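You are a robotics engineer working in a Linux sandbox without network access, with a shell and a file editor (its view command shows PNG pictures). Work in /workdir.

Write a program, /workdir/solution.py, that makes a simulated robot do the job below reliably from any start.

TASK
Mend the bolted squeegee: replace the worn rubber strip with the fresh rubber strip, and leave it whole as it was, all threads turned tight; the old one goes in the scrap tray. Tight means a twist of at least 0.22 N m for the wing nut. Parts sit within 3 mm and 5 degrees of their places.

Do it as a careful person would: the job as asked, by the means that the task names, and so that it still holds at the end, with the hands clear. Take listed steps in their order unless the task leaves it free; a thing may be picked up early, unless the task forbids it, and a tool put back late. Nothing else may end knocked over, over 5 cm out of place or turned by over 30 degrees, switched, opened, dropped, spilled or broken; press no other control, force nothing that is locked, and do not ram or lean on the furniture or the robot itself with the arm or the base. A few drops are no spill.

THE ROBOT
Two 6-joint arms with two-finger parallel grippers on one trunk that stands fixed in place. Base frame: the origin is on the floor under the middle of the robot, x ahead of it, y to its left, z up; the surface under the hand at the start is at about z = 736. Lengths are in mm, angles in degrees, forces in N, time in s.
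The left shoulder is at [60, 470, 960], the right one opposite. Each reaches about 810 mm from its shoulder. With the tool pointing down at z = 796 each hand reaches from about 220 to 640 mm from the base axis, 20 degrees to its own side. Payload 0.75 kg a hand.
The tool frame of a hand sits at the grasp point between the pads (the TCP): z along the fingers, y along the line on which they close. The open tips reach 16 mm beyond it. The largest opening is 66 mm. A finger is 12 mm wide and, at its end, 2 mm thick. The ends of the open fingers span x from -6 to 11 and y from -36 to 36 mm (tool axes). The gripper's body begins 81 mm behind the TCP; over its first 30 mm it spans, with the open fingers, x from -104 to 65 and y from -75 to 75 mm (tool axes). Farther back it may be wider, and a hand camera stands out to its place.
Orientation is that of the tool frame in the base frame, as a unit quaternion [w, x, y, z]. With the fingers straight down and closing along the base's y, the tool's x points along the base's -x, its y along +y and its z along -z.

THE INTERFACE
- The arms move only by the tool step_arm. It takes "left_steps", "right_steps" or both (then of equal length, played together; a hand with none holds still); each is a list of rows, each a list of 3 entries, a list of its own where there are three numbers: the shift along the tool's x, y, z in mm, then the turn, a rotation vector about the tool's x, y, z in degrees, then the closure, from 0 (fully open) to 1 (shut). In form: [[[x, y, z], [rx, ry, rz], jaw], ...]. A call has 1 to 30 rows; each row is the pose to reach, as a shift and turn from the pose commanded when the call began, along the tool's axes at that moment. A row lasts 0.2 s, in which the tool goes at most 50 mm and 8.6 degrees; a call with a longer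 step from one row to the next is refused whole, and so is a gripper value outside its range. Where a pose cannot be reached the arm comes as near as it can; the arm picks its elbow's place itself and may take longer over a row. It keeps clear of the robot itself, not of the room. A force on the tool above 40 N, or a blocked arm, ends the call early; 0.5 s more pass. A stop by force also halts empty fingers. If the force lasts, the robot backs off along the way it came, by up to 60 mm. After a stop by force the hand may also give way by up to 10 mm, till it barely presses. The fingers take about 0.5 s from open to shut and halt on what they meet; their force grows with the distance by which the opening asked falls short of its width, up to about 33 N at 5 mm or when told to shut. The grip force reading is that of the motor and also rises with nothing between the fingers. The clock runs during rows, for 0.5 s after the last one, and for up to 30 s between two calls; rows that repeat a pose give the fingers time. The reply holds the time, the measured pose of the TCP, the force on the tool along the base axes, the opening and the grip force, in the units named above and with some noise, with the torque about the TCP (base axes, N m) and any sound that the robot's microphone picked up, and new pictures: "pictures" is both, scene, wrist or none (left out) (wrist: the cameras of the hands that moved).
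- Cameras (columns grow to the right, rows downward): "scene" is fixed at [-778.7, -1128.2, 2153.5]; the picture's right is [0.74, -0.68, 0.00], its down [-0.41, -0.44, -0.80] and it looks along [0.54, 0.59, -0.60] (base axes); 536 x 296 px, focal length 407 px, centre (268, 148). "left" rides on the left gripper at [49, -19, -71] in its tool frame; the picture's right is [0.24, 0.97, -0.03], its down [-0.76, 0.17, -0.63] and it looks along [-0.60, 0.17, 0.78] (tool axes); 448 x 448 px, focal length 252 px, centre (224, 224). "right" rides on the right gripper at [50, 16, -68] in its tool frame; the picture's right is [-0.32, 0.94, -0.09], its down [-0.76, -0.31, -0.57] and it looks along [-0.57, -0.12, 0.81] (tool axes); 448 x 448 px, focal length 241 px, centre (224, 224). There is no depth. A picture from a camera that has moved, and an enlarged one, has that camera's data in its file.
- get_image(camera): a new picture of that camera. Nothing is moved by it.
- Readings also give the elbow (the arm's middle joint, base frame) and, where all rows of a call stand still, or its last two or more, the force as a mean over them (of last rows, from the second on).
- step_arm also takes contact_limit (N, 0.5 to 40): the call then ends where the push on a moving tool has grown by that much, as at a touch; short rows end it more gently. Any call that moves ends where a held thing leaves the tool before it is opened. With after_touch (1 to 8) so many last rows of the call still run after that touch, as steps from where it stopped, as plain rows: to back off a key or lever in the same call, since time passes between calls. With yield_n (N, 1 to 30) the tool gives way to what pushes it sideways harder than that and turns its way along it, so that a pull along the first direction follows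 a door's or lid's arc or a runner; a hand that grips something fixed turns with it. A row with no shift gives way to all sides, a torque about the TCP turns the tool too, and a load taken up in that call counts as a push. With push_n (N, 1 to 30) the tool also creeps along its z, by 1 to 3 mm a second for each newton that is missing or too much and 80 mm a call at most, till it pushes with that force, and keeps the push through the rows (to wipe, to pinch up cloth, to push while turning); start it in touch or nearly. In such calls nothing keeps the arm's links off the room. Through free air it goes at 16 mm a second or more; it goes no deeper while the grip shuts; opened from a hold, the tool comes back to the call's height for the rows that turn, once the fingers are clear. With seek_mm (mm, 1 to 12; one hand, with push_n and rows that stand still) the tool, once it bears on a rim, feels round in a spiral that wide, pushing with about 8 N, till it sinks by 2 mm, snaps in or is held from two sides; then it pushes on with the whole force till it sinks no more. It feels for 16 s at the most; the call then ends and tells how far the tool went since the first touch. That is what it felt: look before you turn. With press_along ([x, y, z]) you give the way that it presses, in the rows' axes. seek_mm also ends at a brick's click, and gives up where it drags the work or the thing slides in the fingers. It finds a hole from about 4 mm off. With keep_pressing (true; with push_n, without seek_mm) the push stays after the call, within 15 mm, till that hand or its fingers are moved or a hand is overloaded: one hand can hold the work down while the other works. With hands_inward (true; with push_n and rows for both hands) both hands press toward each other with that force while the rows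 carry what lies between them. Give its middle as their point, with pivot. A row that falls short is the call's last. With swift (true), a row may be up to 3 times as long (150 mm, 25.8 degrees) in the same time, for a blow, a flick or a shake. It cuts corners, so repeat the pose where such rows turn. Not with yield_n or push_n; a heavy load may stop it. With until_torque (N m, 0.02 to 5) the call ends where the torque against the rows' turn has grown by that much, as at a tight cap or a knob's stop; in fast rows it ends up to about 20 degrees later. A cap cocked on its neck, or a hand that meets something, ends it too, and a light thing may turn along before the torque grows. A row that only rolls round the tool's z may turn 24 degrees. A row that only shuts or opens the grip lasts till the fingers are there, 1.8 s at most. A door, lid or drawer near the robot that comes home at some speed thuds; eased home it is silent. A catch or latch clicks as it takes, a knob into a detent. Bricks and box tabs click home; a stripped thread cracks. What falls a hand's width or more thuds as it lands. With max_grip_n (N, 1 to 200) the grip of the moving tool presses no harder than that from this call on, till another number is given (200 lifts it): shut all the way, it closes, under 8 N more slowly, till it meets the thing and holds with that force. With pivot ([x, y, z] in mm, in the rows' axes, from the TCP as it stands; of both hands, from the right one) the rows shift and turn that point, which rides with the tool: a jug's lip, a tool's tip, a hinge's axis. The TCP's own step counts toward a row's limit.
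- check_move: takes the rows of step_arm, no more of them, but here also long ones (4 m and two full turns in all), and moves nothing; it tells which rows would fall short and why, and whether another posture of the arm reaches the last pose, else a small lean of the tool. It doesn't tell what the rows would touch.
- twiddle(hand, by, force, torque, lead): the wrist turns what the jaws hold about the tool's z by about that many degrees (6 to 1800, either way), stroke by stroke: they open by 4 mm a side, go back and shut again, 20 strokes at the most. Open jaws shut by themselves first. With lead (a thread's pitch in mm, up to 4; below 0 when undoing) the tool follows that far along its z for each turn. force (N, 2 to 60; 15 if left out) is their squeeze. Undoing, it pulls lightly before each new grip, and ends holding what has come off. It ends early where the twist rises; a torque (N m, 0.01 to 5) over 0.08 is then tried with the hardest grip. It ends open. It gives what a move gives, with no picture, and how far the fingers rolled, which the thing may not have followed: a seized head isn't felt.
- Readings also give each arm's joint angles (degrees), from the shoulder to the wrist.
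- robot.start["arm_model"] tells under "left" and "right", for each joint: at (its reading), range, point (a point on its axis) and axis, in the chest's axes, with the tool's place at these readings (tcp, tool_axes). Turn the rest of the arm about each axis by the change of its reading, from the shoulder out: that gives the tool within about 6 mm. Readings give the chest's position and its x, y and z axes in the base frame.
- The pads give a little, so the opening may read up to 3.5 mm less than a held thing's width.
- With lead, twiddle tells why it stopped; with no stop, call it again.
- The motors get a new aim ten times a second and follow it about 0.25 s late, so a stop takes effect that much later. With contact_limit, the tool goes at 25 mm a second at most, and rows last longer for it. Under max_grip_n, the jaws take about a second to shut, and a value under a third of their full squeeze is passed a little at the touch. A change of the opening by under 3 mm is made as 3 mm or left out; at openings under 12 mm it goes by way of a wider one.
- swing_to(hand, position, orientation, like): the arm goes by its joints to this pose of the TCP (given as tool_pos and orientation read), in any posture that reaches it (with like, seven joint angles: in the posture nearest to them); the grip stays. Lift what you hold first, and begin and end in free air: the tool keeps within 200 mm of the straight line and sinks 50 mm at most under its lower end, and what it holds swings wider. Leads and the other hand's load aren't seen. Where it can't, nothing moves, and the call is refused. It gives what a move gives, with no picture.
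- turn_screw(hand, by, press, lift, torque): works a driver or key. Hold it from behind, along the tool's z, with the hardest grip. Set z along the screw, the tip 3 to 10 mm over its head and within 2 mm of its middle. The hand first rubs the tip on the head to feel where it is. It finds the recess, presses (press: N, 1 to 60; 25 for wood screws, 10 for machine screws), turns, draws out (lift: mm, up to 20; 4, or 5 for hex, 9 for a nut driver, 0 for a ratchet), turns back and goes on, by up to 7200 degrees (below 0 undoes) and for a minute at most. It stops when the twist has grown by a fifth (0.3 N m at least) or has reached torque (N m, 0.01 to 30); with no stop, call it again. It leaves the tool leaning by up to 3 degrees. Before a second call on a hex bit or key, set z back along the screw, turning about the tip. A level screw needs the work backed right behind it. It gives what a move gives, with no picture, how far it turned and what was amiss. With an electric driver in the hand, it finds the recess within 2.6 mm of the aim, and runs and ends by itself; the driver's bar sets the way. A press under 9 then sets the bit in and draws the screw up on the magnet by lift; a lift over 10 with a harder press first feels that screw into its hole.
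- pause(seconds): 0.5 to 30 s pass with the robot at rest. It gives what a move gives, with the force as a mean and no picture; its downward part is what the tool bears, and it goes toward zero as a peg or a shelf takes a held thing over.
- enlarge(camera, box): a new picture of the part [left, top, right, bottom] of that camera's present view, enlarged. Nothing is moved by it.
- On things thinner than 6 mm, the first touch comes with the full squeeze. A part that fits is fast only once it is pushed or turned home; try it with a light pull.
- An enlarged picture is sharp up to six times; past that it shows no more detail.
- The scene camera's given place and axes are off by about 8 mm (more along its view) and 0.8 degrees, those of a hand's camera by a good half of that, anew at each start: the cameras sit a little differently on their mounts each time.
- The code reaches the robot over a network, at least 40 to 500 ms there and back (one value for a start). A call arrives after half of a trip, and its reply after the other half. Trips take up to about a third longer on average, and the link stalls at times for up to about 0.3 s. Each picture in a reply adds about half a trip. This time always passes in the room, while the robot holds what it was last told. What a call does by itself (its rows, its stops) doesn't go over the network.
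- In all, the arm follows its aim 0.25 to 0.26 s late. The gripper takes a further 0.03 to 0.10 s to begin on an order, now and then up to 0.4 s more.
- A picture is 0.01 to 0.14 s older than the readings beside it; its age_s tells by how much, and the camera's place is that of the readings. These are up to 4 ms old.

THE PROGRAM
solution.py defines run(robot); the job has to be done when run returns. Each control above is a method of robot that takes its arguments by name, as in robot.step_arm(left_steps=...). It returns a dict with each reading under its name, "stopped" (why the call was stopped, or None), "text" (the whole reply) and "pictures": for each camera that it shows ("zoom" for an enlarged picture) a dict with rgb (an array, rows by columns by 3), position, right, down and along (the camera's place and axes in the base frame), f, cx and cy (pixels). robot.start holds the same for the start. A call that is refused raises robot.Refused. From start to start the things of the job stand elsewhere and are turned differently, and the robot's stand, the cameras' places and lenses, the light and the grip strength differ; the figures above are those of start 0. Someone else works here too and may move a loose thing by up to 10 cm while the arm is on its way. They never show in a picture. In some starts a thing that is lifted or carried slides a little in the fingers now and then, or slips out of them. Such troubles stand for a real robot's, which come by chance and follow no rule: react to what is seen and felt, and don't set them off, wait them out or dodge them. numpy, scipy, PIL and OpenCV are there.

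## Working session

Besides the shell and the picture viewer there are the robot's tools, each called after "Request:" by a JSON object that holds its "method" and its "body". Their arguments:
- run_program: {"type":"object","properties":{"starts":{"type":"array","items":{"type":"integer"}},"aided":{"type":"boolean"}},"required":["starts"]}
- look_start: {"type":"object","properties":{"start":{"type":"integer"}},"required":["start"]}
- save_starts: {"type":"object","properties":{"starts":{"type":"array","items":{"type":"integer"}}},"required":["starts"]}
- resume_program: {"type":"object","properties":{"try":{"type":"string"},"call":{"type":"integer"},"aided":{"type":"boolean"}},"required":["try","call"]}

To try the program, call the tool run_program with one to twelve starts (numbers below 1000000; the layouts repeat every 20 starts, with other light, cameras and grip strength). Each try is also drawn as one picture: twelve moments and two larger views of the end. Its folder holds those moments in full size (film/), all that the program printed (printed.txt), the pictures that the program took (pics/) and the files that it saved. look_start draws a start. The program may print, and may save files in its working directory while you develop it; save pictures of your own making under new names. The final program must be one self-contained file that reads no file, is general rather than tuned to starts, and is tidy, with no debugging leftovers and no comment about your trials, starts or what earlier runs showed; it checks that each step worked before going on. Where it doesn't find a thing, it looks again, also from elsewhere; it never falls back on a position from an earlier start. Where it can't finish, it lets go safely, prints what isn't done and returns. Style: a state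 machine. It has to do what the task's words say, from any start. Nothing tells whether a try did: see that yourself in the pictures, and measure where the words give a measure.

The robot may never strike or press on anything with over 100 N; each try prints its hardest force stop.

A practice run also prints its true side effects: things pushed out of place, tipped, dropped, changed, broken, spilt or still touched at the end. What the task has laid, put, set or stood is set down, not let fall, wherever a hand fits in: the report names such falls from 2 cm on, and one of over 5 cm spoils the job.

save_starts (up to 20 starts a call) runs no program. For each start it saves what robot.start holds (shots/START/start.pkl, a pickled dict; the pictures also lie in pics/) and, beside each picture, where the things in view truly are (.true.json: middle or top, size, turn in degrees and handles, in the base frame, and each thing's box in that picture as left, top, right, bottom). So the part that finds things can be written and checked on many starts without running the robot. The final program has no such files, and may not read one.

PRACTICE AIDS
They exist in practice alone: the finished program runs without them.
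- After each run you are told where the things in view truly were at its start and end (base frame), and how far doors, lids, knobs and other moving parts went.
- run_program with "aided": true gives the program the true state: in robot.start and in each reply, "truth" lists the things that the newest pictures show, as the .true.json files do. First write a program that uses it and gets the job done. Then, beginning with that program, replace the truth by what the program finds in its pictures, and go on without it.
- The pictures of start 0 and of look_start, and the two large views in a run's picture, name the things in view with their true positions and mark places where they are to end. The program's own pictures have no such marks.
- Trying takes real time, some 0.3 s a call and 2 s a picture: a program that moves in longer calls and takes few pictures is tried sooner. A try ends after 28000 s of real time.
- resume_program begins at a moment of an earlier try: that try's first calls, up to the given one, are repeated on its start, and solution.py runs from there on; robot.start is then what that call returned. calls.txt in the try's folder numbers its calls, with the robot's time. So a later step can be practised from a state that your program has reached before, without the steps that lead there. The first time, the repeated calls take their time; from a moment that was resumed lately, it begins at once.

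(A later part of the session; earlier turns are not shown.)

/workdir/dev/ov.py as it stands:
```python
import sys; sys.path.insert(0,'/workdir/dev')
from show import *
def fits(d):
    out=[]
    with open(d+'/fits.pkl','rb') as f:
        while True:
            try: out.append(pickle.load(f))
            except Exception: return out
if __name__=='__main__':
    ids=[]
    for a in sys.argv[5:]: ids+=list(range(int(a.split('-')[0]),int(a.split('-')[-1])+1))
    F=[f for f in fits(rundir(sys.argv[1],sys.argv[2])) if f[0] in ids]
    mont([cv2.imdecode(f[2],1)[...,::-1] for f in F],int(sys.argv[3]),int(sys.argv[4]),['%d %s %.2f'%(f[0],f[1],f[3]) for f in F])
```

```bash
cd /workdir && cat src/4_scene.py
```

```text
# ------------------------------------------------------------------- scene

TABLE_HEIGHT = 736.                      # until it has been measured

# How far a guess may be off (along and about the thing's axes), and how far edges are sought (pixels).
SEARCHED = (25, 25, 30, 4, 4, 6), (14, 9, 6, 4, 3)
FALLEN = (6, 6, 6, 10, 10, 10), (12, 9, 6, 4, 3, 3)
ROUGH = (15, 15, 12, 2, 2, 6), (30, 20, 12, 7, 4, 3)
NEAR = (3, 3, 2, .5, .5, 3), (16, 10, 6, 4, 3)
SPUN = (1.5, 1.5, 1.5, .5, .5, 12), (9, 6, 4, 3)
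HELD = (2, 2, 2, 3, 3, 3), (10, 6, 4, 3)
PLAY = (1, 1, .01, .01, .01, .01), (14, 9, 6, 4, 3)
GRIPPED = (1, 1, .5, 2, 3, 3), (10, 6, 4, 3)

# How parts lie that have tipped over: a nut on one wing or both or cocked on a stud, a flat part against something or on edge.
ON_SIDE = [frame((0, 0, 7.1), (0, 90, 0)) @ spin(roll) for roll in (-18, 18)] + \
    [frame((0, 0, height), (0, lean, 0)) for height, lean in ((20.5, 180), (12.3, 121), (20, 60), (26, 38))]
ON_EDGE = [frame((0, 0, 10 - roll / 7), (0, roll, 0)) for roll in (-85, -55, -30, 30, 55, 85)]


class Thing:
    """Something that lies loose, or rides on a carrier: another thing or a hand.

    sure is the share of its outline that has to show. bulk stands for it while other things are looked at.
    """

    def __init__(self, name, shape, sure, bulk=None):
        self.name, self.shape, self.sure, self.bulk = name, shape, sure, bulk
        self.carrier = self.local = None
        self.lost = self.astray = False

    @property
    def pose(self):
        return self.local if self.carrier is None else self.carrier.pose @ self.local

    @property
    def leans(self):
        return tilt(self.pose) > 8

    @property
    def known(self):
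        return self.local is not None and getattr(self.carrier, "known", True)

    def turned(self, turn):
        """Its pose after a turn about its middle."""
        middle = self.shape[0].middle
        return self.pose @ frame(middle, turn) @ frame(-middle)

    def put(self, pose):
        self.local = pose if self.carrier is None else inv(self.carrier.pose) @ pose

    def attach(self, carrier):
        pose = self.pose
        self.carrier = carrier
        self.put(pose)


class Part(Thing):
    """A part of the squeegee: its seat there, its spot on the board, and where the fingertips take it."""

    def __init__(self, name, shape, sure, seat, spot, hold, yaw, width, bulk=None):
        super().__init__(name, shape, sure, bulk)
        self.seat, self.spot, self.hold = np.array([seat, spot, hold], float)
        self.yaw, self.width = yaw, width
        self.thread, self.twist, self.tries, self.misses = 0., 0., 0, 0
        self.fast = False


class Scene:
    """Where the things are, as far as the cameras have shown it."""

    def __init__(self):
        def strip(name, stuff, droop, x):
            shape = strip_shape(stuff, self.bend_at, (droop, droop))
            return Part(name, shape, .55, (0, 0, STRIP_SEAT), (x, 0, REST_TOP), (-12, 0, 3), 90, 48)

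        self.scale, self.table, self.bend_at = 1., TABLE_HEIGHT, BENDS[0]
        self.handle = Thing("squeegee", handle_shape(), .55)
        self.board = Thing("parts board", board_shape(), .4)
        self.tray = Thing("scrap tray", tray_shape(TRAY_TOP), .45, tray_shape(TRAY_FLOOR))
        self.worn, self.fresh = strip("worn strip", WORN, FLAT, 127), strip("fresh strip", FRESH, RESTING, -93)
        self.bar = Part("clamp bar", bar_shape(), .45, (0, 0, BAR_SEAT), (-30, 0, REST_TOP), (0, 0, 2.8), 90, 24)
        self.nuts = [Part("wing nut", nut_shape(), .45, (0, y, NUT_SEAT), (70, 1.15 * y, BOARD_TOP), (0, 0, 8.5), 0,
                          WING_SPAN, nut_room()) for y in STUDS]
        self.strips = [self.worn, self.fresh]
        self.parts = [*self.strips, self.bar, *self.nuts]
        self.things = [self.handle, self.board, self.tray, *self.parts]
        for part in (self.worn, self.bar, *self.nuts):
            self.seat(part)

    def resize(self, factor):
        self.scale *= factor
        for thing in (self.handle, self.board, *self.parts):
            thing.shape = moved(thing.shape, scale=factor)
            thing.bulk = thing.bulk and moved(thing.bulk, scale=factor)
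        for part in self.parts:
            part.seat, part.spot, part.hold, part.width = (size * factor for size in (part.seat, part.spot, part.hold, part.width))
            if part.carrier is self.handle:
                self.seat(part)

    def bend(self, part, droop):
        """Lets a strip's ends droop, but for one whose bend is between the fingers."""
        if part in self.strips:
            taken_at = apply(inv(part.local), PAD)[1] / self.scale if isinstance(part.carrier, Arm) else 0
            droops = [droop * (taken_at * side < self.bend_at - 7) for side in (-1, 1)]
            part.shape = moved(strip_shape(part.shape[0].stuff, self.bend_at, droops), scale=self.scale)

    def find_bend(self, part, view):
        """Sees where a strip bends as it hangs in the hand."""
        def share(bend_at):
            self.bend_at = bend_at
            self.bend(part, HANGING)
            return fit([view], part.shape, part.pose, HELD[0], self.others(part), HELD[1])[1]

        self.bend_at = max(BENDS, key=share)
        self.bend(part, HANGING)

    def droops(self, part, view):
        """How far each end of a held strip is bent down."""
        def share(droop, side):
            solids = moved(strip_shape(part.shape[0].stuff, self.bend_at, (droop, droop)), scale=self.scale)
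            for solid in solids:
                solid.traced = solid.middle[1] * side > 10
            return fit([view], solids, part.pose, (1, .7, .7, .3, 3, 2), self.others(part), (5, 4, 3))[1]

        return [max(range(-15, 31, 3), key=lambda droop: share(droop, side) - abs(droop) / 500) for side in (-1, 1)]

    def find_length(self, sights):
        """Sees how long the tray is for its width, and gives its sights anew."""
        def refit(length):
            self.tray.shape = tray_shape(TRAY_TOP, length)
            return [fit([view], self.tray.shape, pose, ROUGH[0]) for _, _, view, pose in sights]

        length = max(np.arange(220, 266, 2.5), key=lambda length: sum(share for _, share in refit(length)))
        return [(*sight[:3], pose) for sight, (pose, _) in zip(sights, refit(length))]

    def seat(self, part):
        part.carrier, part.local = self.handle, frame(part.seat + (0, 0, part.thread))
        self.bend(part, FLAT)

    def whole(self, thing):
        """The thing's shape together with all that rides on it."""
        return thing.shape + [solid for part in self.parts if part.carrier is thing
                              for solid in moved(part.bulk or part.shape, part.local)]

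    def others(self, thing):
        return [(other.bulk or other.shape, other.pose) for other in self.things
                if other.known and not other.lost and thing not in (other, other.carrier)]

    def crowding(self, part, y):
        """How far other things stand above fingertips that take a flat part this far from its middle."""
        tips = apply(part.pose, [part.hold * (1, 0, 1) + (side * (part.width / 2 + out), y + along, 0)
                                 for side, out, along in product((-1, 1), (2, 5, 8), range(-8, 9, 4))])
        eye = tips.mean(0) + (0, 0, 3000)
        depth = cast([(shape, frame(-eye) @ pose) for shape, pose in self.others(part)], unit(tips - eye))[0]
        return max(0, *(norm(tips - eye, axis=1) - depth))

    def locate(self, thing, view, guesses, doubt, margin=0., favour=0.):
        """Updates the thing's pose if the view shows it near one of the guesses; gives how well it does, or 0."""
        pose, share = best_fit([view], self.whole(thing), guesses, doubt[0], self.others(thing), doubt[1], favour=favour)
        if share < thing.sure + margin:
            return 0.
        thing.put(pose)
        return share

    def track(self, thing, view):
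        """Finds the thing about where it was."""
        if isinstance(thing.carrier, Arm):
            return self.track_held(thing, view)
        if self.handle in (thing, thing.carrier):
            return self.track_handle(view, thing.pose) and (thing not in self.nuts or self.track_nut(thing, view))
        if thing.leans:
            return self.track_leaning(thing, view)
        if thing in self.nuts:
            return self.track_nut(thing, view)
        if thing in self.parts:
            return self.locate(thing, view, [level(thing.pose)], NEAR)
        return self.track_roughly(thing, view, level(thing.pose))

    def track_leaning(self, thing, view, margin=0.):
        return self.locate(thing, view, [thing.turned((0, angle, 0)) for angle in (0, -12, 12)], FALLEN, margin, .03)

    def track_roughly(self, thing, view, guess):
        shifted = [frame(view.eye[:3, :2] @ shift) @ guess for shift in product((0, -16, 16), repeat=2)]
        return self.locate(thing, view, shifted[:1], ROUGH, .2) or self.locate(thing, view, shifted, ROUGH)

    def track_handle(self, view, pivot):
        """The squeegee can turn about the part that is worked on, or be nudged."""
        before, pivot = level(self.handle.pose), level(pivot)
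        turned = [pivot @ spin(angle) @ inv(pivot) @ before for angle in sorted(range(-42, 43, 7), key=abs)]
        nudged = [before @ spin(way) @ frame((9, 0, 0), (0, 0, -way)) for way in range(0, 360, 60)]
        return self.locate(self.handle, view, [before], NEAR, .17) or \
            self.locate(self.handle, view, turned + nudged, NEAR, favour=.12)

    def stands(self, view, pivot):
        """Whether the squeegee still stands flat on the table, rather than lifted, dragged or tipped over its back edge."""
        before, edge = level(self.handle.pose), frame((76 * self.scale, 0, 0))
        tipped = [before @ edge @ frame(turn=(0, angle, 0)) @ inv(edge) for angle in (4, 8, 12)]
        pose, share = best_fit([view], self.whole(self.handle), tipped, HELD[0], self.others(self.handle), HELD[1])
        flat = self.track_handle(view, pivot) > (max(share - .1, 0) if tilt(pose) > 2.5 else 0)
        shift = error(before, self.handle.pose)
        if flat and abs(shift[2]) < 2.7 and norm(shift[:2]) < 15:
            return True
        self.handle.put(before)
        return False

    def track_held(self, part, view):
        """A part can slide along the pads and turn between them."""
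        slides = [part.carrier.pose @ frame((x, 0, TIPS), (0, turn, 0)) @ up(-TIPS) @ part.local
                  for turn, x in product((0, -15, 15), (0, -6, 6, -12, 12))]
        return self.locate(part, view, slides[:5], GRIPPED if part in self.nuts else HELD, .72 - part.sure, .06) or \
            self.locate(part, view, slides, FALLEN, favour=.06)

    def track_nut(self, nut, view):
        share = self.locate(nut, view, [level(nut.pose) @ spin(angle) for angle in range(-80, 81, 20)], SPUN)
        if share and nut.carrier is self.handle:
            aside = frame((*(nut.local[:2, 3] - nut.seat[:2]), 0))
            self.handle.local, nut.local = self.handle.local @ aside, inv(aside) @ nut.local
        return share

    def stud_offset(self, nut, view):
        """How far the held nut's stud is from where the squeegee's outline puts it, as the strip and the bar have play."""
        guess = level(self.handle.pose) @ frame(nut.seat * (1, 1, 0))
        others = [(part.shape, part.pose) for part in (self.fresh, self.bar, nut)]
        pose, share = fit([view], moved([stud_shape()], scale=self.scale), guess, PLAY[0], others, PLAY[1])
        return (inv(guess) @ pose)[:2, 3] * (share > .4)

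    def search(self, thing, view, place, span):
        """Finds the thing anywhere within span of a place. A fallen part may lie on other things or have tipped over."""
        def guesses(postures):
            return [guess for posture in postures
                    for guess in view.search(self.whole(thing), ground @ posture, self.others(thing), span, span / 70)]

        ground = frame((*place, self.table + (BOARD_TOP if thing in self.parts else 0)))
        fallen = thing.astray
        upright = guesses([up(0), up(12), up(24)] if fallen else [up(0)])
        if fallen:
            upright.append(self.handle.pose @ frame(thing.seat))
        if thing is self.board:
            upright.append(level(self.fresh.pose) @ frame(-self.fresh.spot))
        share = self.locate(thing, view, upright, FALLEN if fallen else SEARCHED, .15)
        # A nut on its wings looks much like an upright one, so the better fit decides.
        if fallen and (thing in self.nuts or not share):
            tipped = guesses(ON_SIDE if thing in self.nuts else ON_EDGE)
            if self.locate(thing, view, tipped, FALLEN, max(share - thing.sure, 0)):
                share = self.track_leaning(thing, view, .1)
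        return share and self.face(thing, view)

    def face(self, thing, view):
        """Sees which way round a thing is. On a strip only the holes show it, so it takes a close view to be sure."""
        return self.locate(thing, view, [thing.pose, thing.turned((0, 0, 180))], HELD)


def calibrate(arm, sights):
    """Joint offsets and a size factor that make all sights of each standing thing agree, and what is left over.

    A sight is (thing, joint readings, view, the thing's pose by that view).
    """
    things = list(dict.fromkeys(sight[0] for sight in sights))

    def pose_of(thing, unknowns):
        x, y, z, yaw = unknowns[7:].reshape(-1, 4)[things.index(thing)]
        return level(thing.pose) @ frame((x, y, z), (0, 0, yaw))

    def misses(unknowns):
        found = []
        for thing, angles, view, pose in sights:
            seen = inv(view.eye) @ pose
            seen[:3, 3] *= 1 + unknowns[6] / 100
            miss = error(arm.forward(angles + unknowns[:6])[0] @ arm.camera @ seen, pose_of(thing, unknowns))
            found.append(miss / (.5, .5, .5, .3, .3, .25))
        return np.r_[unknowns[:7] / (.3, .5, .7, 1, 1.2, 3, 8), np.ravel(found)]

    result = least_squares(misses, np.zeros(7 + 4 * len(things)), loss="soft_l1")
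    return result.x[:6], 1 + result.x[6] / 100, {thing: pose_of(thing, result.x) for thing in things}, result.fun[7:].std()
```

```bash
cd /workdir && cat src/2_vision.py src/3_arm.py
```

```text
# ------------------------------------------------------------------ vision

def tint(rgb):
    """Colour on log scales, so that differences do not depend on the light."""
    r, g, b = np.moveaxis(np.log(np.asarray(rgb, np.float32) + 12), -1, 0)
    return np.stack([r - g, (r + g) / 2 - b, (r + g + b) / 6], -1)


TINTS = tint(COLOURS)


def camera_pose(picture):
    axes = np.array([picture["right"], picture["down"], picture["along"]]).T
    return frame(picture["position"], rotvec(axes))


def cast(bodies, rays):
    """Depth and stuff that rays from the origin meet among bodies, given as (solids, pose)."""
    depth, stuff = np.full(len(rays), 1e6), np.full(len(rays), TABLE)
    for solids, pose in bodies:
        eye, local = inv(pose)[:3, 3], rays @ pose[:3, :3]
        for solid in solids:
            at = solid.hit(eye, local)
            nearer = at < depth
            depth[nearer], stuff[nearer] = at[nearer], solid.stuff
    return depth, stuff


class View:
    """A picture, the pose of its camera, and the fingers that stand in it."""

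    def __init__(self, picture, eye, fingers=()):
        self.rgb = picture["rgb"].astype(np.float32)
        self.tint = tint(self.rgb)
        self.focal, self.centre = picture["f"], np.array([picture["cx"], picture["cy"]]) - .5
        self.size = np.array(self.rgb.shape[1::-1])
        self.eye, self.fingers = eye, list(fingers)

    def pixel(self, points):
        return points[..., :2] / np.maximum(points[..., 2:], 1e-3) * self.focal + self.centre

    def ray(self, pixels):
        return unit(np.c_[(pixels - self.centre) / self.focal, np.ones(len(pixels))])

    def shows(self, pixels):
        return (pixels > 3).all(-1) & (pixels < self.size - 4).all(-1)

    def edges(self, solids, pose, others, margin):
        """The visible outline: its points, pixels and normals, and the stuff inside and outside."""
        bodies = [(shape, inv(self.eye) @ place) for shape, place in [(solids, pose), *others, *self.fingers]]
        seen = bodies[0][1]
        outlines = [(*solid.outline(inv(seen)[:3, 3], 4 / self.focal), solid.stuff) for solid in solids if solid.traced]
        rows = np.vstack([np.c_[points, normals, np.full(len(points), stuff)] for points, normals, stuff in outlines])
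        rows = rows[self.shows(self.pixel(apply(seen, rows[:, :3])))]
        points, own = apply(seen, rows[:, :3]), rows[:, 6].astype(int)
        pixels, normals = self.pixel(points), unit((rows[:, 3:6] @ seen[:3, :3].T)[:, :2])
        probes = np.vstack([pixels + step * normals for step in (-.3, 1, margin, -margin)])
        depth, stuff = (found.reshape(4, -1) for found in cast(bodies, self.ray(probes)))
        ok = (stuff[0] == own) & (depth[0] > norm(points, axis=1) - 4) & (stuff[1] != own) & (stuff != BLIND).all(0)
        return rows[ok, :3], pixels[ok], normals[ok], own[ok], stuff[1, ok]

    @staticmethod
    def slopes(image, pixels, normals, steps, blur):
        """How the image changes along each normal."""
        line = pixels[:, None] + normals[:, None] * steps[:, None]
        aside = normals[:, None, ::-1] * [1.3, -1.3]
        cuts = [cv2.remap(image, (line + side * aside).astype(np.float32), None, cv2.INTER_LINEAR,
                          borderMode=cv2.BORDER_REPLICATE) for side in (-1, 0, 1)]
        return gaussian_filter1d(np.mean(cuts, axis=0), blur, axis=1, order=1)

    def match(self, pixels, normals, inner, outer, reach):
        """Where the expected change of colour lies along each normal, and how clear it is."""
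        blur = max(.8, reach / 5)
        steps = np.arange(-reach - int(2 * blur) - 2, reach + int(2 * blur) + 3)
        change = TINTS[outer] - TINTS[inner]
        change[inner == HOLE], change[outer == HOLE] = (0, 0, .3), (0, 0, -.3)
        slope = self.slopes(self.tint, pixels, normals, steps, blur) * 2.5 * np.hypot(blur, .8)
        agreed = np.maximum((slope * unit(change)[:, None]).sum(2), 0)
        score = agreed ** 2 / (norm(slope, axis=2) + 1e-6) / norm(change, axis=1)[:, None]
        # Steel mirrors the room and the wood ends in its own shadow, so any change will do there.
        either = (inner == STUD) | (inner == STEEL) & (outer == FRESH) | (inner == WOOD) & (outer <= BOARD)
        score[either] = norm(slope[either], axis=2) / .8
        best = np.argmax(np.sqrt(score) * np.exp(-.5 * (steps / reach) ** 2) * (abs(steps) <= reach), axis=1)
        each = np.arange(len(pixels))
        weight = np.clip(score[each, best] / .3, 0, 1) * (abs(steps[best]) < reach)
        if reach <= 4:
            score = norm(self.slopes(self.rgb, pixels, normals, steps, .8), axis=2)
            best = np.argmax(score * (abs(steps - steps[best, None]) <= 1), axis=1)
        best = best.clip(1, len(steps) - 2)
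        before, peak, after = (score[each, best + k] for k in (-1, 0, 1))
        fine = np.clip((before - after) / np.minimum(2 * (before - 2 * peak + after), -1e-9), -.7, .7)
        return pixels + normals * (steps[best] + fine)[:, None], weight

    def search(self, solids, pose, others, span, cell):
        """Likely poses of a shape that lies as in the given pose, but shifted up to span and turned."""
        def grid(half):
            steps = np.arange(-int(half / cell), int(half / cell) + 1) * cell
            return np.stack([*np.meshgrid(steps, steps), np.zeros((len(steps),) * 2)], -1)

        points = np.vstack([apply(pose, solid.points) for solid in solids])
        middle = (points.min(0) + points.max(0)) / 2
        plane = grid(norm((points - middle)[:, :2], axis=1).max() + 4 * cell)
        rays = unit(plane.reshape(-1, 3) - (0, 0, 3000))
        stuff = cast([(solids, frame(-middle - (0, 0, 3000)) @ pose)], rays)[1].reshape(plane.shape[:2])
        mask = cv2.dilate(np.float32(stuff != TABLE), np.ones((7, 7))) * (stuff != BLIND)
        pattern = (TINTS[stuff] - TINTS[stuff][mask > 0].mean(0)) * mask[..., None]

        plane = grid(span + plane.max()) + middle
        seen = apply(inv(self.eye), plane)
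        pixels = self.pixel(seen)
        known = cast([(shape, inv(self.eye) @ place) for shape, place in self.fingers + others], unit(seen.reshape(-1, 3)))[1]
        known = known.reshape(plane.shape[:2])
        top = cv2.remap(cv2.GaussianBlur(self.tint, (0, 0), 1), pixels.astype(np.float32), None, cv2.INTER_LINEAR)
        covered = norm(top - TINTS[solids[0].stuff], axis=2) < norm(top - TINTS[known], axis=2)
        shown = self.shows(pixels) & ((known <= REST) | covered & (known != BLIND))
        allowed = self.shows(pixels) & (norm(plane - middle, axis=2) < span)
        if shown.sum() < mask.sum() / 2:
            return []
        top = (top - np.median(top[shown], axis=0)) * shown[..., None]
        layers = np.dstack([top, (top ** 2).sum(2)])

        found = []
        for angle in range(0, 360, 10):
            turn = cv2.getRotationMatrix2D(((len(mask) - 1) / 2,) * 2, -angle, 1)
            kernel, window = (cv2.warpAffine(image, turn, mask.shape) for image in (pattern, mask))
            common = sum(cv2.filter2D(top[..., k], -1, kernel[..., k]) for k in range(3))
            sums = cv2.filter2D(layers, -1, window)
            score = 2 * common / (sums[..., 3] - (sums[..., :3] ** 2).sum(2) / window.sum() + (kernel ** 2).sum())
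            for peak in np.argwhere((score == cv2.dilate(score, np.ones((9, 9)))) & (score > .25) & allowed):
                found.append((score[tuple(peak)], plane[tuple(peak)], angle))
        kept = []
        for _, place, angle in sorted(found, key=lambda peak: -peak[0]):
            if len(kept) < 6 and all(norm(place - p) > 6 * cell or abs(wrap(angle - a)) > 25 for p, a in kept):
                kept.append((place, angle))
        return [frame(place, (0, 0, angle)) @ frame(-middle) @ pose for place, angle in kept]


def fit(views, solids, guess, spread, others=(), reaches=(16, 10, 6, 4, 3)):
    """Pose at which a shape's outline lies on the pictures' edges, and the share of it that does.

    spread tells how far the guess may be off, along and about the shape's own axes.
    """
    pose, prior, share = guess, np.diag(np.array(spread, float) ** -2), 0.
    for reach in reaches:
        found = []
        for view in views:
            points, pixels, normals, inner, outer = view.edges(solids, pose, others, min(reach, 6))
            if len(points) >= 10:
                found.append((view, points, normals, *view.match(pixels, normals, inner, outer, reach)))
        if not found:
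            return guess, 0.
        for tolerance in np.geomspace(reach * .6, max(.6, reach / 6), 5):
            drift = inv(guess) @ pose
            curve, pull, good = prior.copy(), -prior @ np.r_[drift[:3, 3], rotvec(drift)], []
            for view, points, normals, pixels, weight in found:
                seen = inv(view.eye) @ pose
                local = apply(seen, points)
                miss = ((pixels - view.pixel(local)) * normals).sum(1)
                rate = np.c_[normals, -(normals * local[:, :2]).sum(1) / local[:, 2]] * view.focal / local[:, 2:] @ seen[:3, :3]
                rate = np.c_[rate, np.radians(np.cross(points, rate))]
                trust = weight / (1 + (miss / tolerance) ** 2) ** 2 / tolerance / 4
                curve += rate.T @ (rate * trust[:, None])
                pull += rate.T @ (trust * miss)
                good.append((weight > .3) & (abs(miss) < 1.2))
            step = np.linalg.solve(curve, pull)
            pose, good = pose @ frame(step[:3], step[3:]), np.concatenate(good)
            share = good.sum() / max(len(good) + 6, 38)
    return pose, share


def best_fit(views, solids, guesses, *settings, favour=0.):
    """The best of the fits from several guesses. The others have to beat the first by the favour."""
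    fits = [fit(views, solids, guess, *settings) for guess in guesses]
    return max(fits, key=lambda found: found[1] + favour * (found is fits[0]), default=(None, 0.))


# -------------------------------------------------------------------- arms

JOINTS = [0, 1, 3, 4, 5, 6]                             # the moving joints among the seven readings
STIFFNESS = np.array([4.6, 4.6, 4., 2.4, 2.4, .22])     # N m for each degree that a joint trails
OPEN, TIPS = 66., 16.                                   # widest opening; fingertips beyond the TCP
PAD = np.array([4.5, 0, 13])                            # where a pad bears on a flat part
REACH = 575.                                            # farthest that a wrist works from its shoulder
FRONT = 252.                                            # least x at which an upright tool clears the trunk


class Arm:
    """One arm with its camera. It aims beyond each goal by what friction holds back."""

    def __init__(self, robot, side):
        self.robot, self.side = robot, side
        model, chest = robot.start["arm_model"][side], np.array(robot.start["chest position"])
        self.home, self.limits = np.array(model["at"])[JOINTS], np.array(model["range"])[JOINTS]
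        self.points, self.axes = np.array(model["point"])[JOINTS] + chest, unit(np.array(model["axis"])[JOINTS])
        self.tool_at_home = frame(model["tcp"] + chest, rotvec(np.transpose(model["tool_axes"])))
        self.camera = inv(self.tool_at_home) @ camera_pose(robot.start["pictures"][side])
        self.camera_found = False
        self.wrist_place = apply(inv(self.tool_at_home), self.points[4])
        self.offsets = np.zeros(6)
        self.opening = OPEN
        self.note(robot.start)
        self.rest()

    def forward(self, angles):
        """The tool's pose at these joint angles, and how it changes with each."""
        pose, axes, points = np.eye(4), [], []
        for axis, point, turn in zip(self.axes, self.points, rot(self.axes * (angles - self.home)[:, None])):
            axes.append(pose[:3, :3] @ axis)
            points.append(apply(pose, point))
            pose = pose @ np.vstack([np.c_[turn, point - turn @ point], [0, 0, 0, 1]])
        pose = pose @ self.tool_at_home
        return pose, np.hstack([np.radians(np.cross(axes, pose[:3, 3] - points)), axes]).T

    def solve(self, goal, angles):
        """Joint readings, near the given ones, at which the tool truly stands at the goal."""
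        for _ in range(60):
            pose, rates = self.forward(angles + self.offsets)
            miss = error(pose, goal)
            if abs(miss).max() < 1e-3:
                return angles
            step = np.linalg.solve(rates.T @ rates + 1e-3 * np.eye(6), rates.T @ miss)
            angles = angles + step * min(1, 15 / abs(step).max())
        raise Setback(f"the {self.side} hand cannot reach its goal")

    def path(self, goal, step):
        """Joint angles along the straight way to the goal; the wrist rolls the way its range allows."""
        shift = goal[:3, 3] - self.pose[:3, 3]
        normal = np.cross(self.pose[:3, 2], goal[:3, 2])
        lean = unit(normal) * np.degrees(np.arctan2(norm(normal), self.pose[:3, 2] @ goal[:3, 2]))
        shares = np.linspace(0, 1, int(max(norm(shift) / step, norm(lean) / 6)) + 2)[1:]
        path = [self.angles]
        for share in shares:
            pose = frame(turn=lean * share) @ self.pose
            pose[:3, 3] = self.pose[:3, 3] + shift * share
            path.append(self.solve(pose, path[-1]))
        path = np.array(path)
        roll = heading(inv(pose) @ goal) * np.sign(self.axes[5] @ self.tool_at_home[:3, 2])
        path[1:, 5] += shares * (wrap(path[-1, 5] + roll) - path[-1, 5])
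        finer = np.linspace(0, 1, max(len(path), int(abs(path[-1, 5] - path[0, 5]) / 24)))
        return np.transpose([np.interp(finer, np.r_[0, shares], joint) for joint in path.T])

    def wrist(self, goal):
        """The last joint's angle at the goal. That of the left arm falls as the tool rolls about its z."""
        return self.path(goal, 100)[-1, 5]

    def handier(self, pose, wrist=0.):
        """The pose or its half turn, whichever brings the last joint nearer to the given angle."""
        return min((pose, pose @ spin(180)), key=lambda goal: abs(self.wrist(goal) - wrist))

    def shortfall(self, place, margin):
        """The level shift that brings a place within reach of the upright tool, with a margin."""
        out = (place - self.points[0]) * (1, 1, 0)
        return unit(out) * min(0, REACH - margin - norm(out)) + (max(0, FRONT + margin - place[0]), 0, 0)

    def in_reach(self, pose):
        """The pose, shifted level as far as the arm needs to reach it."""
        out = apply(pose, self.wrist_place) - self.points[1]
        distance = np.clip(norm(out[:2]), 230, np.sqrt(REACH ** 2 - out[2] ** 2))
        return frame((*(unit(out[:2]) * distance - out[:2]), 0)) @ pose

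    def strain(self, pose):
        """A measure of how hard the pose is to take."""
        reached = self.in_reach(pose)
        return 10 * norm(error(pose, reached)) + abs(self.wrist(reached))

    def note(self, reply):
        def read(name):
            return np.array(reply[f"{self.side}_{name}"], float)

        tool = frame(read("tool_pos"), Rotation.from_quat(np.roll(read("orientation"), -1)).as_rotvec(degrees=True))
        angles = read("joint angles")[JOINTS]
        pose, rates = self.forward(angles)
        self.angles = angles + np.linalg.solve(rates.T @ rates + .3 * np.eye(6), rates.T @ error(pose, tool))
        self.gap = float(read("finger_gap"))
        self.correct(self.offsets)

    def correct(self, offsets):
        """Takes the joints to stand this far from their readings."""
        self.offsets = offsets
        self.pose, self.rates = self.forward(self.angles + offsets)

    def lead(self, angles, way):
        """How far the command has to run ahead of joints that move up (1) or down (-1), or rest (0)."""
        stretch = norm(self.forward(angles)[0][:2, 3] - self.points[0, :2]) / 1000 - .24
        rising = np.array([.12, .2 - 1.8 * stretch, .15, .12, .2, .2])
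        falling = np.array([-.12, -1.3 - 5.5 * stretch, -.75, -.12, -.2, -.2])
        return (rising + falling) / 2 + way * (rising - falling) / 2

    def rest(self):
        """Commands the arm to where it stands, so that the commanded pose is known again after a stop of either arm."""
        angles = np.clip(self.angles + self.lead(self.angles, 0), *(self.limits + (1, -1)).T)
        pose = self.forward(angles)[0]
        try:
            self.note(self.robot.swing_to(
                hand=self.side, position=pose[:3, 3].tolist(), like=np.insert(angles, 2, 0).tolist(),
                orientation=np.roll(Rotation.from_matrix(pose[:3, :3]).as_quat(), 1).tolist()))
            self.command = pose
        except self.robot.Refused:
            self.command = self.forward(self.angles)[0]

    def play(self, rows, **options):
        """One call, of rows given as (pose relative to the commanded one, opening). Tells whether torque ended it."""
        turns = np.unwrap([rotvec(pose) for pose, _ in rows], period=360, axis=0).round(4).tolist()
        steps = [[pose[:3, 3].round(4).tolist(), turn, 1 - opening / OPEN] for (pose, opening), turn in zip(rows, turns)]
        reply = self.robot.step_arm(**{f"{self.side}_steps": steps}, **options)
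        self.note(reply)
        self.command, self.opening = self.command @ rows[-1][0], rows[-1][1]
        stop = reply["stopped"] or next((f"{key}: {reply[key]}" for key in reply if "out of reach" in key), None)
        if stop:
            self.rest()
            if "torque grew" not in stop:
                raise Setback(stop)
        return bool(stop)

    def aim(self, commands, wiggle=0.):
        """Commands these joint angles one after the other. A wiggle of the wrist keeps a part from binding on the studs."""
        poses = [self.command]
        for angles in [angles + (0, 0, 0, 0, 0, wiggle * (-1) ** k) for k, angles in enumerate(commands[:-1])] + commands[-1:]:
            last = poses[-1]
            change = inv(last) @ self.forward(angles)[0]
            count = int(max(norm(change[:3, 3]) / 48, norm(rotvec(change)) / 8.3)) + 1
            poses += [last @ frame(change[:3, 3] * k / count, rotvec(change) * k / count) for k in range(1, count + 1)]
        for first in range(1, len(poses), 20):
            self.play([(inv(self.command) @ pose, self.opening) for pose in poses[first:first + 20]])

    def move(self, goal, step=25., wiggle=0.):
        """Goes straight to the goal."""
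        path = self.path(goal, step)
        ways = np.clip(np.diff(path, axis=0) * (len(path) - 1) / .15, -1, 1)
        commands = [angles + self.lead(angles, way) for angles, way in zip(path[1:], ways)]
        self.aim(commands + commands[-1:], wiggle)

    def rise(self, height, step=10., wiggle=0.):
        self.move(up(height) @ self.pose, step, wiggle)

    def settle(self, goal, across=.4, height=1., lean=1., yaw=.5):
        """Nudges the fewest joints that will do until the tool is this near the goal."""
        allowed = np.array([across, across, height, lean, lean, yaw])
        boost = np.zeros(6)
        for _ in range(10):
            miss, rates = error(self.pose, goal) / allowed, self.rates / allowed[:, None]
            if max(norm(miss[:2]), *abs(miss[2:])) < 1:
                return
            steps = [np.linalg.lstsq(rates * used, miss, rcond=None)[0] * used for used in product((0, 1), repeat=6)][1:]
            step = min(steps, key=lambda s: (norm(miss - rates @ s) / .6) ** 4 + norm(.09 * rates[:, s != 0]) ** 2)
            way, wanted = np.sign(step), self.angles + step
            command = wanted + self.lead(self.angles, way) + boost
            self.aim([command + way * .3, command - way * [.12, .25, .25, .15, .2, .2]])
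            boost = np.clip(boost + .5 * abs(way) * np.clip(wanted - self.angles, -.4, .4), -.7, .7)

    def grip(self, opening, force=200):
        self.play([(np.eye(4), min(opening, OPEN))] * 3, max_grip_n=force)

    def roll(self, angle, step=23.5, **options):
        angles = np.linspace(0, angle, int(abs(angle) / step) + 2)[1:]
        return self.play([(spin(a), self.opening) for a in angles], **options)

    def press(self, force):
        """Bears straight down with about this force."""
        give = np.degrees(self.rates[2]) * -force / 1000 / STIFFNESS * [0, 1, 1, 0, 0, 0]
        self.aim([self.angles + self.lead(self.angles, np.sign(give)) + give] * 2)

    def dip(self, goal, depth=3.):
        """Sinks through the goal, from this far above it to as far below.

        The shoulder moves alone, so that friction cannot bend the way.
        """
        shoulder = np.eye(6)[1]
        self.settle(frame(self.rates[:3, 1] / self.rates[2, 1] * depth) @ goal, across=.35, height=.8, yaw=.3)
        turn = (goal[2, 3] - depth - self.pose[2, 3]) / self.rates[2, 1]
        command = self.solve(self.command, self.angles - self.offsets) + self.offsets
        command[1] = self.angles[1] + self.lead(self.angles, np.sign(turn))[1]
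        self.aim([command + shoulder * turn * share for share in np.linspace(0, 1, 8)], 1.)

    def look(self):
        picture = self.robot.get_image(camera=self.side)["pictures"][self.side]
        return View(picture, self.pose @ self.camera, [(finger_shape(self.gap), self.pose)])

    def zoom(self, view, point, half):
        centre = np.clip(view.pixel(apply(inv(view.eye), point)), half, view.size - half).astype(int)
        reply = self.robot.enlarge(camera=self.side, box=np.r_[centre - half, centre + half].tolist())
        return View(reply["pictures"]["zoom"], view.eye, view.fingers)

    def find_camera(self):
        """Measures where the camera sits on the hand, from the open fingers' outline."""
        view, shape, spread = self.look(), finger_shape(OPEN, FINGER), (3, 3, 3, .3, .3, .3)
        view.fingers = []
        guesses = [self.pose @ frame((x, y, 0)) for x in (-6, 0, 6) for y in (-5, 5)]
        pose = best_fit([view], shape, guesses, spread, (), (25, 14, 8, 4, 3))[0]
        pose[:3, :3] = self.pose[:3, :3]
        views = [view] + [self.zoom(view, apply(pose, (2, y, 4)), 56) for y in (-36, 36)]
        pose, share = fit(views, shape, pose, spread, (), (12, 6, 4, 3))
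        if share > .5:
            self.camera, self.camera_found = inv(pose) @ view.eye, True
```

```bash
cd /workdir && cat dev/harness.py && cat dev/fi.py && cat dev/r56.py && cat dev/mm.py && cat dev/lg.py && ls runs | tail -30
```

```text
import sys,pickle,time,traceback,os,types,io
sys.path.insert(0,'/workdir/dev')
from base import Log
import numpy as np, cv2
import main as M
from main import inv,rotvec,heading,level,error,apply
np.set_printoptions(precision=1,suppress=True,linewidth=220)
STATES='survey survey_tray unscrew pick park hand_over scrap fit_on screw_on tighten finish recover slide_home draw_near pick_tipped press_home inspect give_up'.split()
def overlay(view,solids,pose,others,k=2):
    im=cv2.resize(view.rgb.astype(np.uint8),None,fx=k,fy=k,interpolation=cv2.INTER_CUBIC)
    try:
        P,px,n,a,b=view.edges(solids,pose,others,3);seen,w=view.match(px,n,a,b,3);good=(w>.3)&(abs(((seen-px)*n).sum(1))<1.2)
        for p,g in zip(px,good): cv2.circle(im,tuple(np.round(((p+.5)*k-.5)*8).astype(int)),9,(0,255,255) if g else (255,0,0),-1,cv2.LINE_AA,3)
    except Exception: pass
    return im
class P(pickle.Pickler):
    def persistent_id(s,o): return 'robot' if isinstance(o,Log) else None
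def go(robot,resume=None,exp=None):
    real=sys.stdout;sys.stdout=open('out.txt','w',buffering=1);R=Log(robot);G={};os.makedirs('st',exist_ok=True);fits=open('fits.pkl','wb')
    def wrap(cls,name,after):
        f=getattr(cls,name)
        def g(*a,**k):
            n=R.n;r=f(*a,**k);after(r,n,*a,**k);return r
        g.__name__=name;setattr(cls,name,g)
    wrap(M.Arm,'move',lambda r,n,s,goal,*a,**k:print(R.n,s.side[0],'move',goal[:3,3],'err',error(s.pose,goal),'q5',round(s.angles[5])))
    wrap(M.Arm,'settle',lambda r,n,s,goal,*a,**k:R.n>n and print(R.n,s.side[0],'settle',R.n-n,error(s.pose,goal)))
    wrap(M.Arm,'grip',lambda r,n,s,o,*a,**k:print(R.n,s.side[0],'grip',round(o),s.gap))
    wrap(M.Arm,'roll',lambda r,n,s,o,*a,**k:print(R.n,'roll',round(o),'q5',round(s.angles[5]),'STOP' if r else '',s.pose[:3,3],s.gap))
    wrap(M.Arm,'dip',lambda r,n,s,goal,*a,**k:print(R.n,'dip',error(s.pose,goal)))
    wrap(M.Scene,'droops',lambda r,n,*a:print(R.n,'droop',r))
    wrap(M.Arm,'press',lambda r,n,s,o,*a,**k:print(R.n,'press',o,s.pose[:3,3]))
    wrap(M.Arm,'find_camera',lambda r,n,s:print(R.n,'camera',r,s.camera[:3,3]))
    wrap(M,'calibrate',lambda r,n,*a:print('CAL',r[0],round(r[1],3),'left over',round(r[3],2)))
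    def bf(r,n,views,solids,guesses,*a,**k): G['fit']=(r,views,solids,guesses,a)
    wrap(M,'best_fit',bf)
    def loc(r,n,s,thing,view,*a,**k):
        (pose,share),views,solids,guesses,st=G['fit']
        if pose is None: print(R.n,'  SEE',thing.name,'no guess');return
        g=min(guesses,key=lambda g:np.abs(error(g,pose)).sum())
        print(R.n,'  SEE',thing.name,'%.2f'%share,'' if r else 'FAIL',pose[:3,3],'h %.1f'%heading(pose),'d',error(g,pose),('loc '+str(thing.local[:3,3])) if thing.carrier else '')
        pickle.dump((R.n,thing.name,cv2.imencode('.jpg',overlay(views[0],solids,pose,st[1])[...,::-1],[1,80])[1],share,pose,views[0].eye,guesses,st[0],st[2:],[[([(x.points.astype('f4'),x.stuff,x.traced) for x in so],T) for so,T in B] for B in([(solids,pose)],st[1],views[0].fingers)]),fits);fits.flush()
    wrap(M.Scene,'locate',loc)
    INJ=eval(open('/workdir/dev/inject').read());mv=M.Arm.move
    def move(s,goal,*a,**k):
        j=G.get('job');p=j and j.held(s);G['moves']=G.get('moves',0)+1
        I=p and next((i for i in INJ if i!='stop' and p.name.startswith(i[0])),None)
        if I and G['state']==I[1] and G['moves']>=I[2] and not (p.name[0:2]=='wi' and p.astray):
            INJ.remove(I);f=I[3];e=error(s.pose,goal)*f;g=M.frame(turn=e[3:])@s.pose;g[:3,3]=s.pose[:3,3]+e[:3];mv(s,g,*a,**k)
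            if len(I)>4: mv(s,M.over(np.eye(4),s.pose[:3,3]+I[5],0,-I[4]))
            s.grip(s.gap+10);s.grip(0);raise M.Setback('the INJECTED slip')
        return mv(s,goal,*a,**k)
    M.Arm.move=move
    get=R.get_image
    def gi(**k):
        o=get(**k)
        if 'truth' in o: print(R.n,'    true',' '.join('%s%s/%.0f/%s'%(x['name'][:2],[round(c) for c in x['centre']],x['yaw'],x.get('tilt')) for x in o['truth'] if x['name'][:2] in('wi','cl','fr','wo','bo')))
        return o
    R.get_image=gi
    for name in STATES:
        if hasattr(M.Job,name):
            def mk(name,f):
                def g(s,*a):
                    print(R.n,'=== STATE',name,s.part and s.part.name);G.update(job=s,state=name,moves=0)
                    if 'nutstop' in INJ and len(INJ)==1 and name=='unscrew' and not s.part.astray: raise SystemError('stop')
                    if 'stop' in INJ and name in('pick','screw_on') and s.part in s.scene.nuts and not s.part.astray and s.scene.bar.fast: raise SystemError('stop')
                    with open(f'st/{R.n}.pkl','wb') as h: P(h).dump((s.__dict__,name))
                    try: return f(s,*a)
                    except M.Setback as e: print(R.n,'!!! SETBACK',name,e);real.write(f'{R.n} {name}: {str(e)[4:40]}; ');raise
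                g.__name__=name;return g
            setattr(M.Job,name,mk(name,getattr(M.Job,name)))
    if resume:
        u=pickle.Unpickler(open(resume,'rb'));u.persistent_load=lambda i:R;d,name=u.load();R.n=int(os.path.basename(resume)[:-4])
        for p in d['scene'].parts: p.__dict__.setdefault('fast',getattr(p,'tight',0) or p.carrier is d['scene'].handle and p not in d['scene'].nuts and d['scene'].worn.carrier is d['scene'].tray)
        M.Job.__init__=lambda s,r:s.__dict__.update(d);sv=M.Job.survey
        def first(s): M.Job.survey=sv;return getattr(s,name)
        M.Job.survey=first
    t=time.process_time();M.SETBACKS=int(open('/workdir/dev/limit').read())
    try:
        if exp:
            import importlib;j=M.Job(R);importlib.import_module(exp).go(j,R)
        else: M.run(R)
    except Exception: traceback.print_exc(file=sys.stdout);real.write("")
    print('END cpu',time.process_time()-t);real.write(os.popen('tail -n 2 out.txt | head -n 1').read()[:60])
import sys,glob,re,pickle,cv2
import numpy as np
sys.path.insert(0,'/workdir/dev')
from ov import fits,mont
from base import load
import main as M
from main import *
np.set_printoptions(precision=1,suppress=True,linewidth=200)
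for d in sorted(glob.glob(f'/workdir/runs/{sys.argv[1]}_*')):
    L=open(d+'/out.txt').read().split('\n')
    st=[(int(l.split()[0]),l) for l in L if '=== STATE' in l]+[(9999,'')]*2
    F=fits(d);G=load(d)
    for (n,l),(m,_) in zip(st,st[1:]):
        if 'fit_on' in l and 'nut' not in l:
            dip=[int(x.split()[0]) for x in L if ' dip ' in x and n<int(x.split()[0])<m]
            if not dip: continue
            nm=l.split('fit_on ')[1];A=[f for f in F if f[0]>dip[0] and f[1]==nm];f=A[0];last=[a for a in A if a[0]==f[0]][-1]
            B=[[([Solid(*x) for x in so],T) for so,T in b] for b in f[9]]
            v=M.View(G[f[0]][2]['pictures']['left'],f[5],B[2]);g=f[6][0]
            p,s=fit([v],B[0][0][0],g,HELD[0],B[1],HELD[1])
            print(d[-3:],nm[:5],'was %.2f'%last[3],(inv(g)@last[4])[:3,3],'plain %.2f'%s,(inv(g)@p)[:3,3],rotvec(inv(g)@p))
import sys,pickle,json,cv2,numpy as np,time
sys.path.insert(0,'/workdir/dev')
import main as M; from main import *
from harness import overlay
from base import load
from ov import fits
D='/workdir/runs/056_start122'
u=pickle.Unpickler(open(D+'/st/1131.pkl','rb'));u.persistent_load=lambda i:None;d,name=u.load()
sc,arm=d['scene'],d['left'];H=sc.handle;nut=d['part']
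L=load(D);F={f[0]:f for f in fits(D)}
def view(i):
    eye=F[i][5];return M.View(L[i][2]['pictures']['left'],eye,[(M.finger_shape(L[i-1][2]['left_finger_gap']),eye@inv(arm.camera))])
if __name__=='__main__':
  for i in (1128,1130,1133):
    v=view(i);ground=frame((420,181,sc.table+BOARD_TOP))
    for k,post in [('u0',up(0)),('u12',up(12))]+list(enumerate(ON_SIDE)):
        G=v.search(nut.shape,ground@post,sc.others(nut),138,138/70)
        p,s=best_fit([v],nut.shape,G,FALLEN[0],sc.others(nut),FALLEN[1])
        print(i,k,len(G),round(s,2),p is not None and (p[:3,3],round(tilt(p))))
# mm.py cols size run:start:ids[o] ...   (o = overlay)
import sys; sys.path.insert(0,'/workdir/dev')
from ov import *
ims=[];lab=[]
for a in sys.argv[3:]:
    r,s,ids=a.split(':');o=ids.endswith('o');ids=ids.rstrip('o')
    ids=[i for x in ids.split(',') for i in range(int(x.split('-')[0]),int(x.split('-')[-1])+1)];d=rundir(r,s)
    if o:
        for f in fits(d):
            if f[0] in ids: ims.append(cv2.imdecode(f[2],1)[...,::-1]);lab.append('s%s %d %s %.2f'%(s,f[0],f[1],f[3]))
    else:
        for x in pics(d):
            if x[0] in ids: ims.append(x[2]['rgb']);lab.append(f's{s} {x[0]}')
mont(ims,int(sys.argv[1]),int(sys.argv[2]),lab)
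import sys,glob,re
d=glob.glob(f'/workdir/runs/{int(sys.argv[1]):03d}_start{sys.argv[2]}')[0];a,b=map(int,sys.argv[3].split('-'));keep=sys.argv[4].split(',') if len(sys.argv)>4 else []
for l in open(d+'/out.txt'):
    m=re.match(r'(\d+) ',l)
    if m and a<=int(m.group(1))<=b:
        if '  true' in l:
            t=[x for x in re.findall(r'\w\w\[.*?\]/\S+',l) if x[:2] in keep]
            if t: print('     ',*t)
        else: print(re.sub(r' +',' ',l.rstrip())[:230])
056_start128
057_start122
058_start111
058_start122
058_start129
058_start130
058_start131
058_start132
058_start133
058_start135
058_start136
058_start138
058_start139
058_start145
059_start133
060_start200
060_start201
060_start202
060_start203
060_start204
060_start205
060_start206
060_start207
060_start208
060_start214
060_start215
060_start217
061_start206
061_start214
061_start226
```

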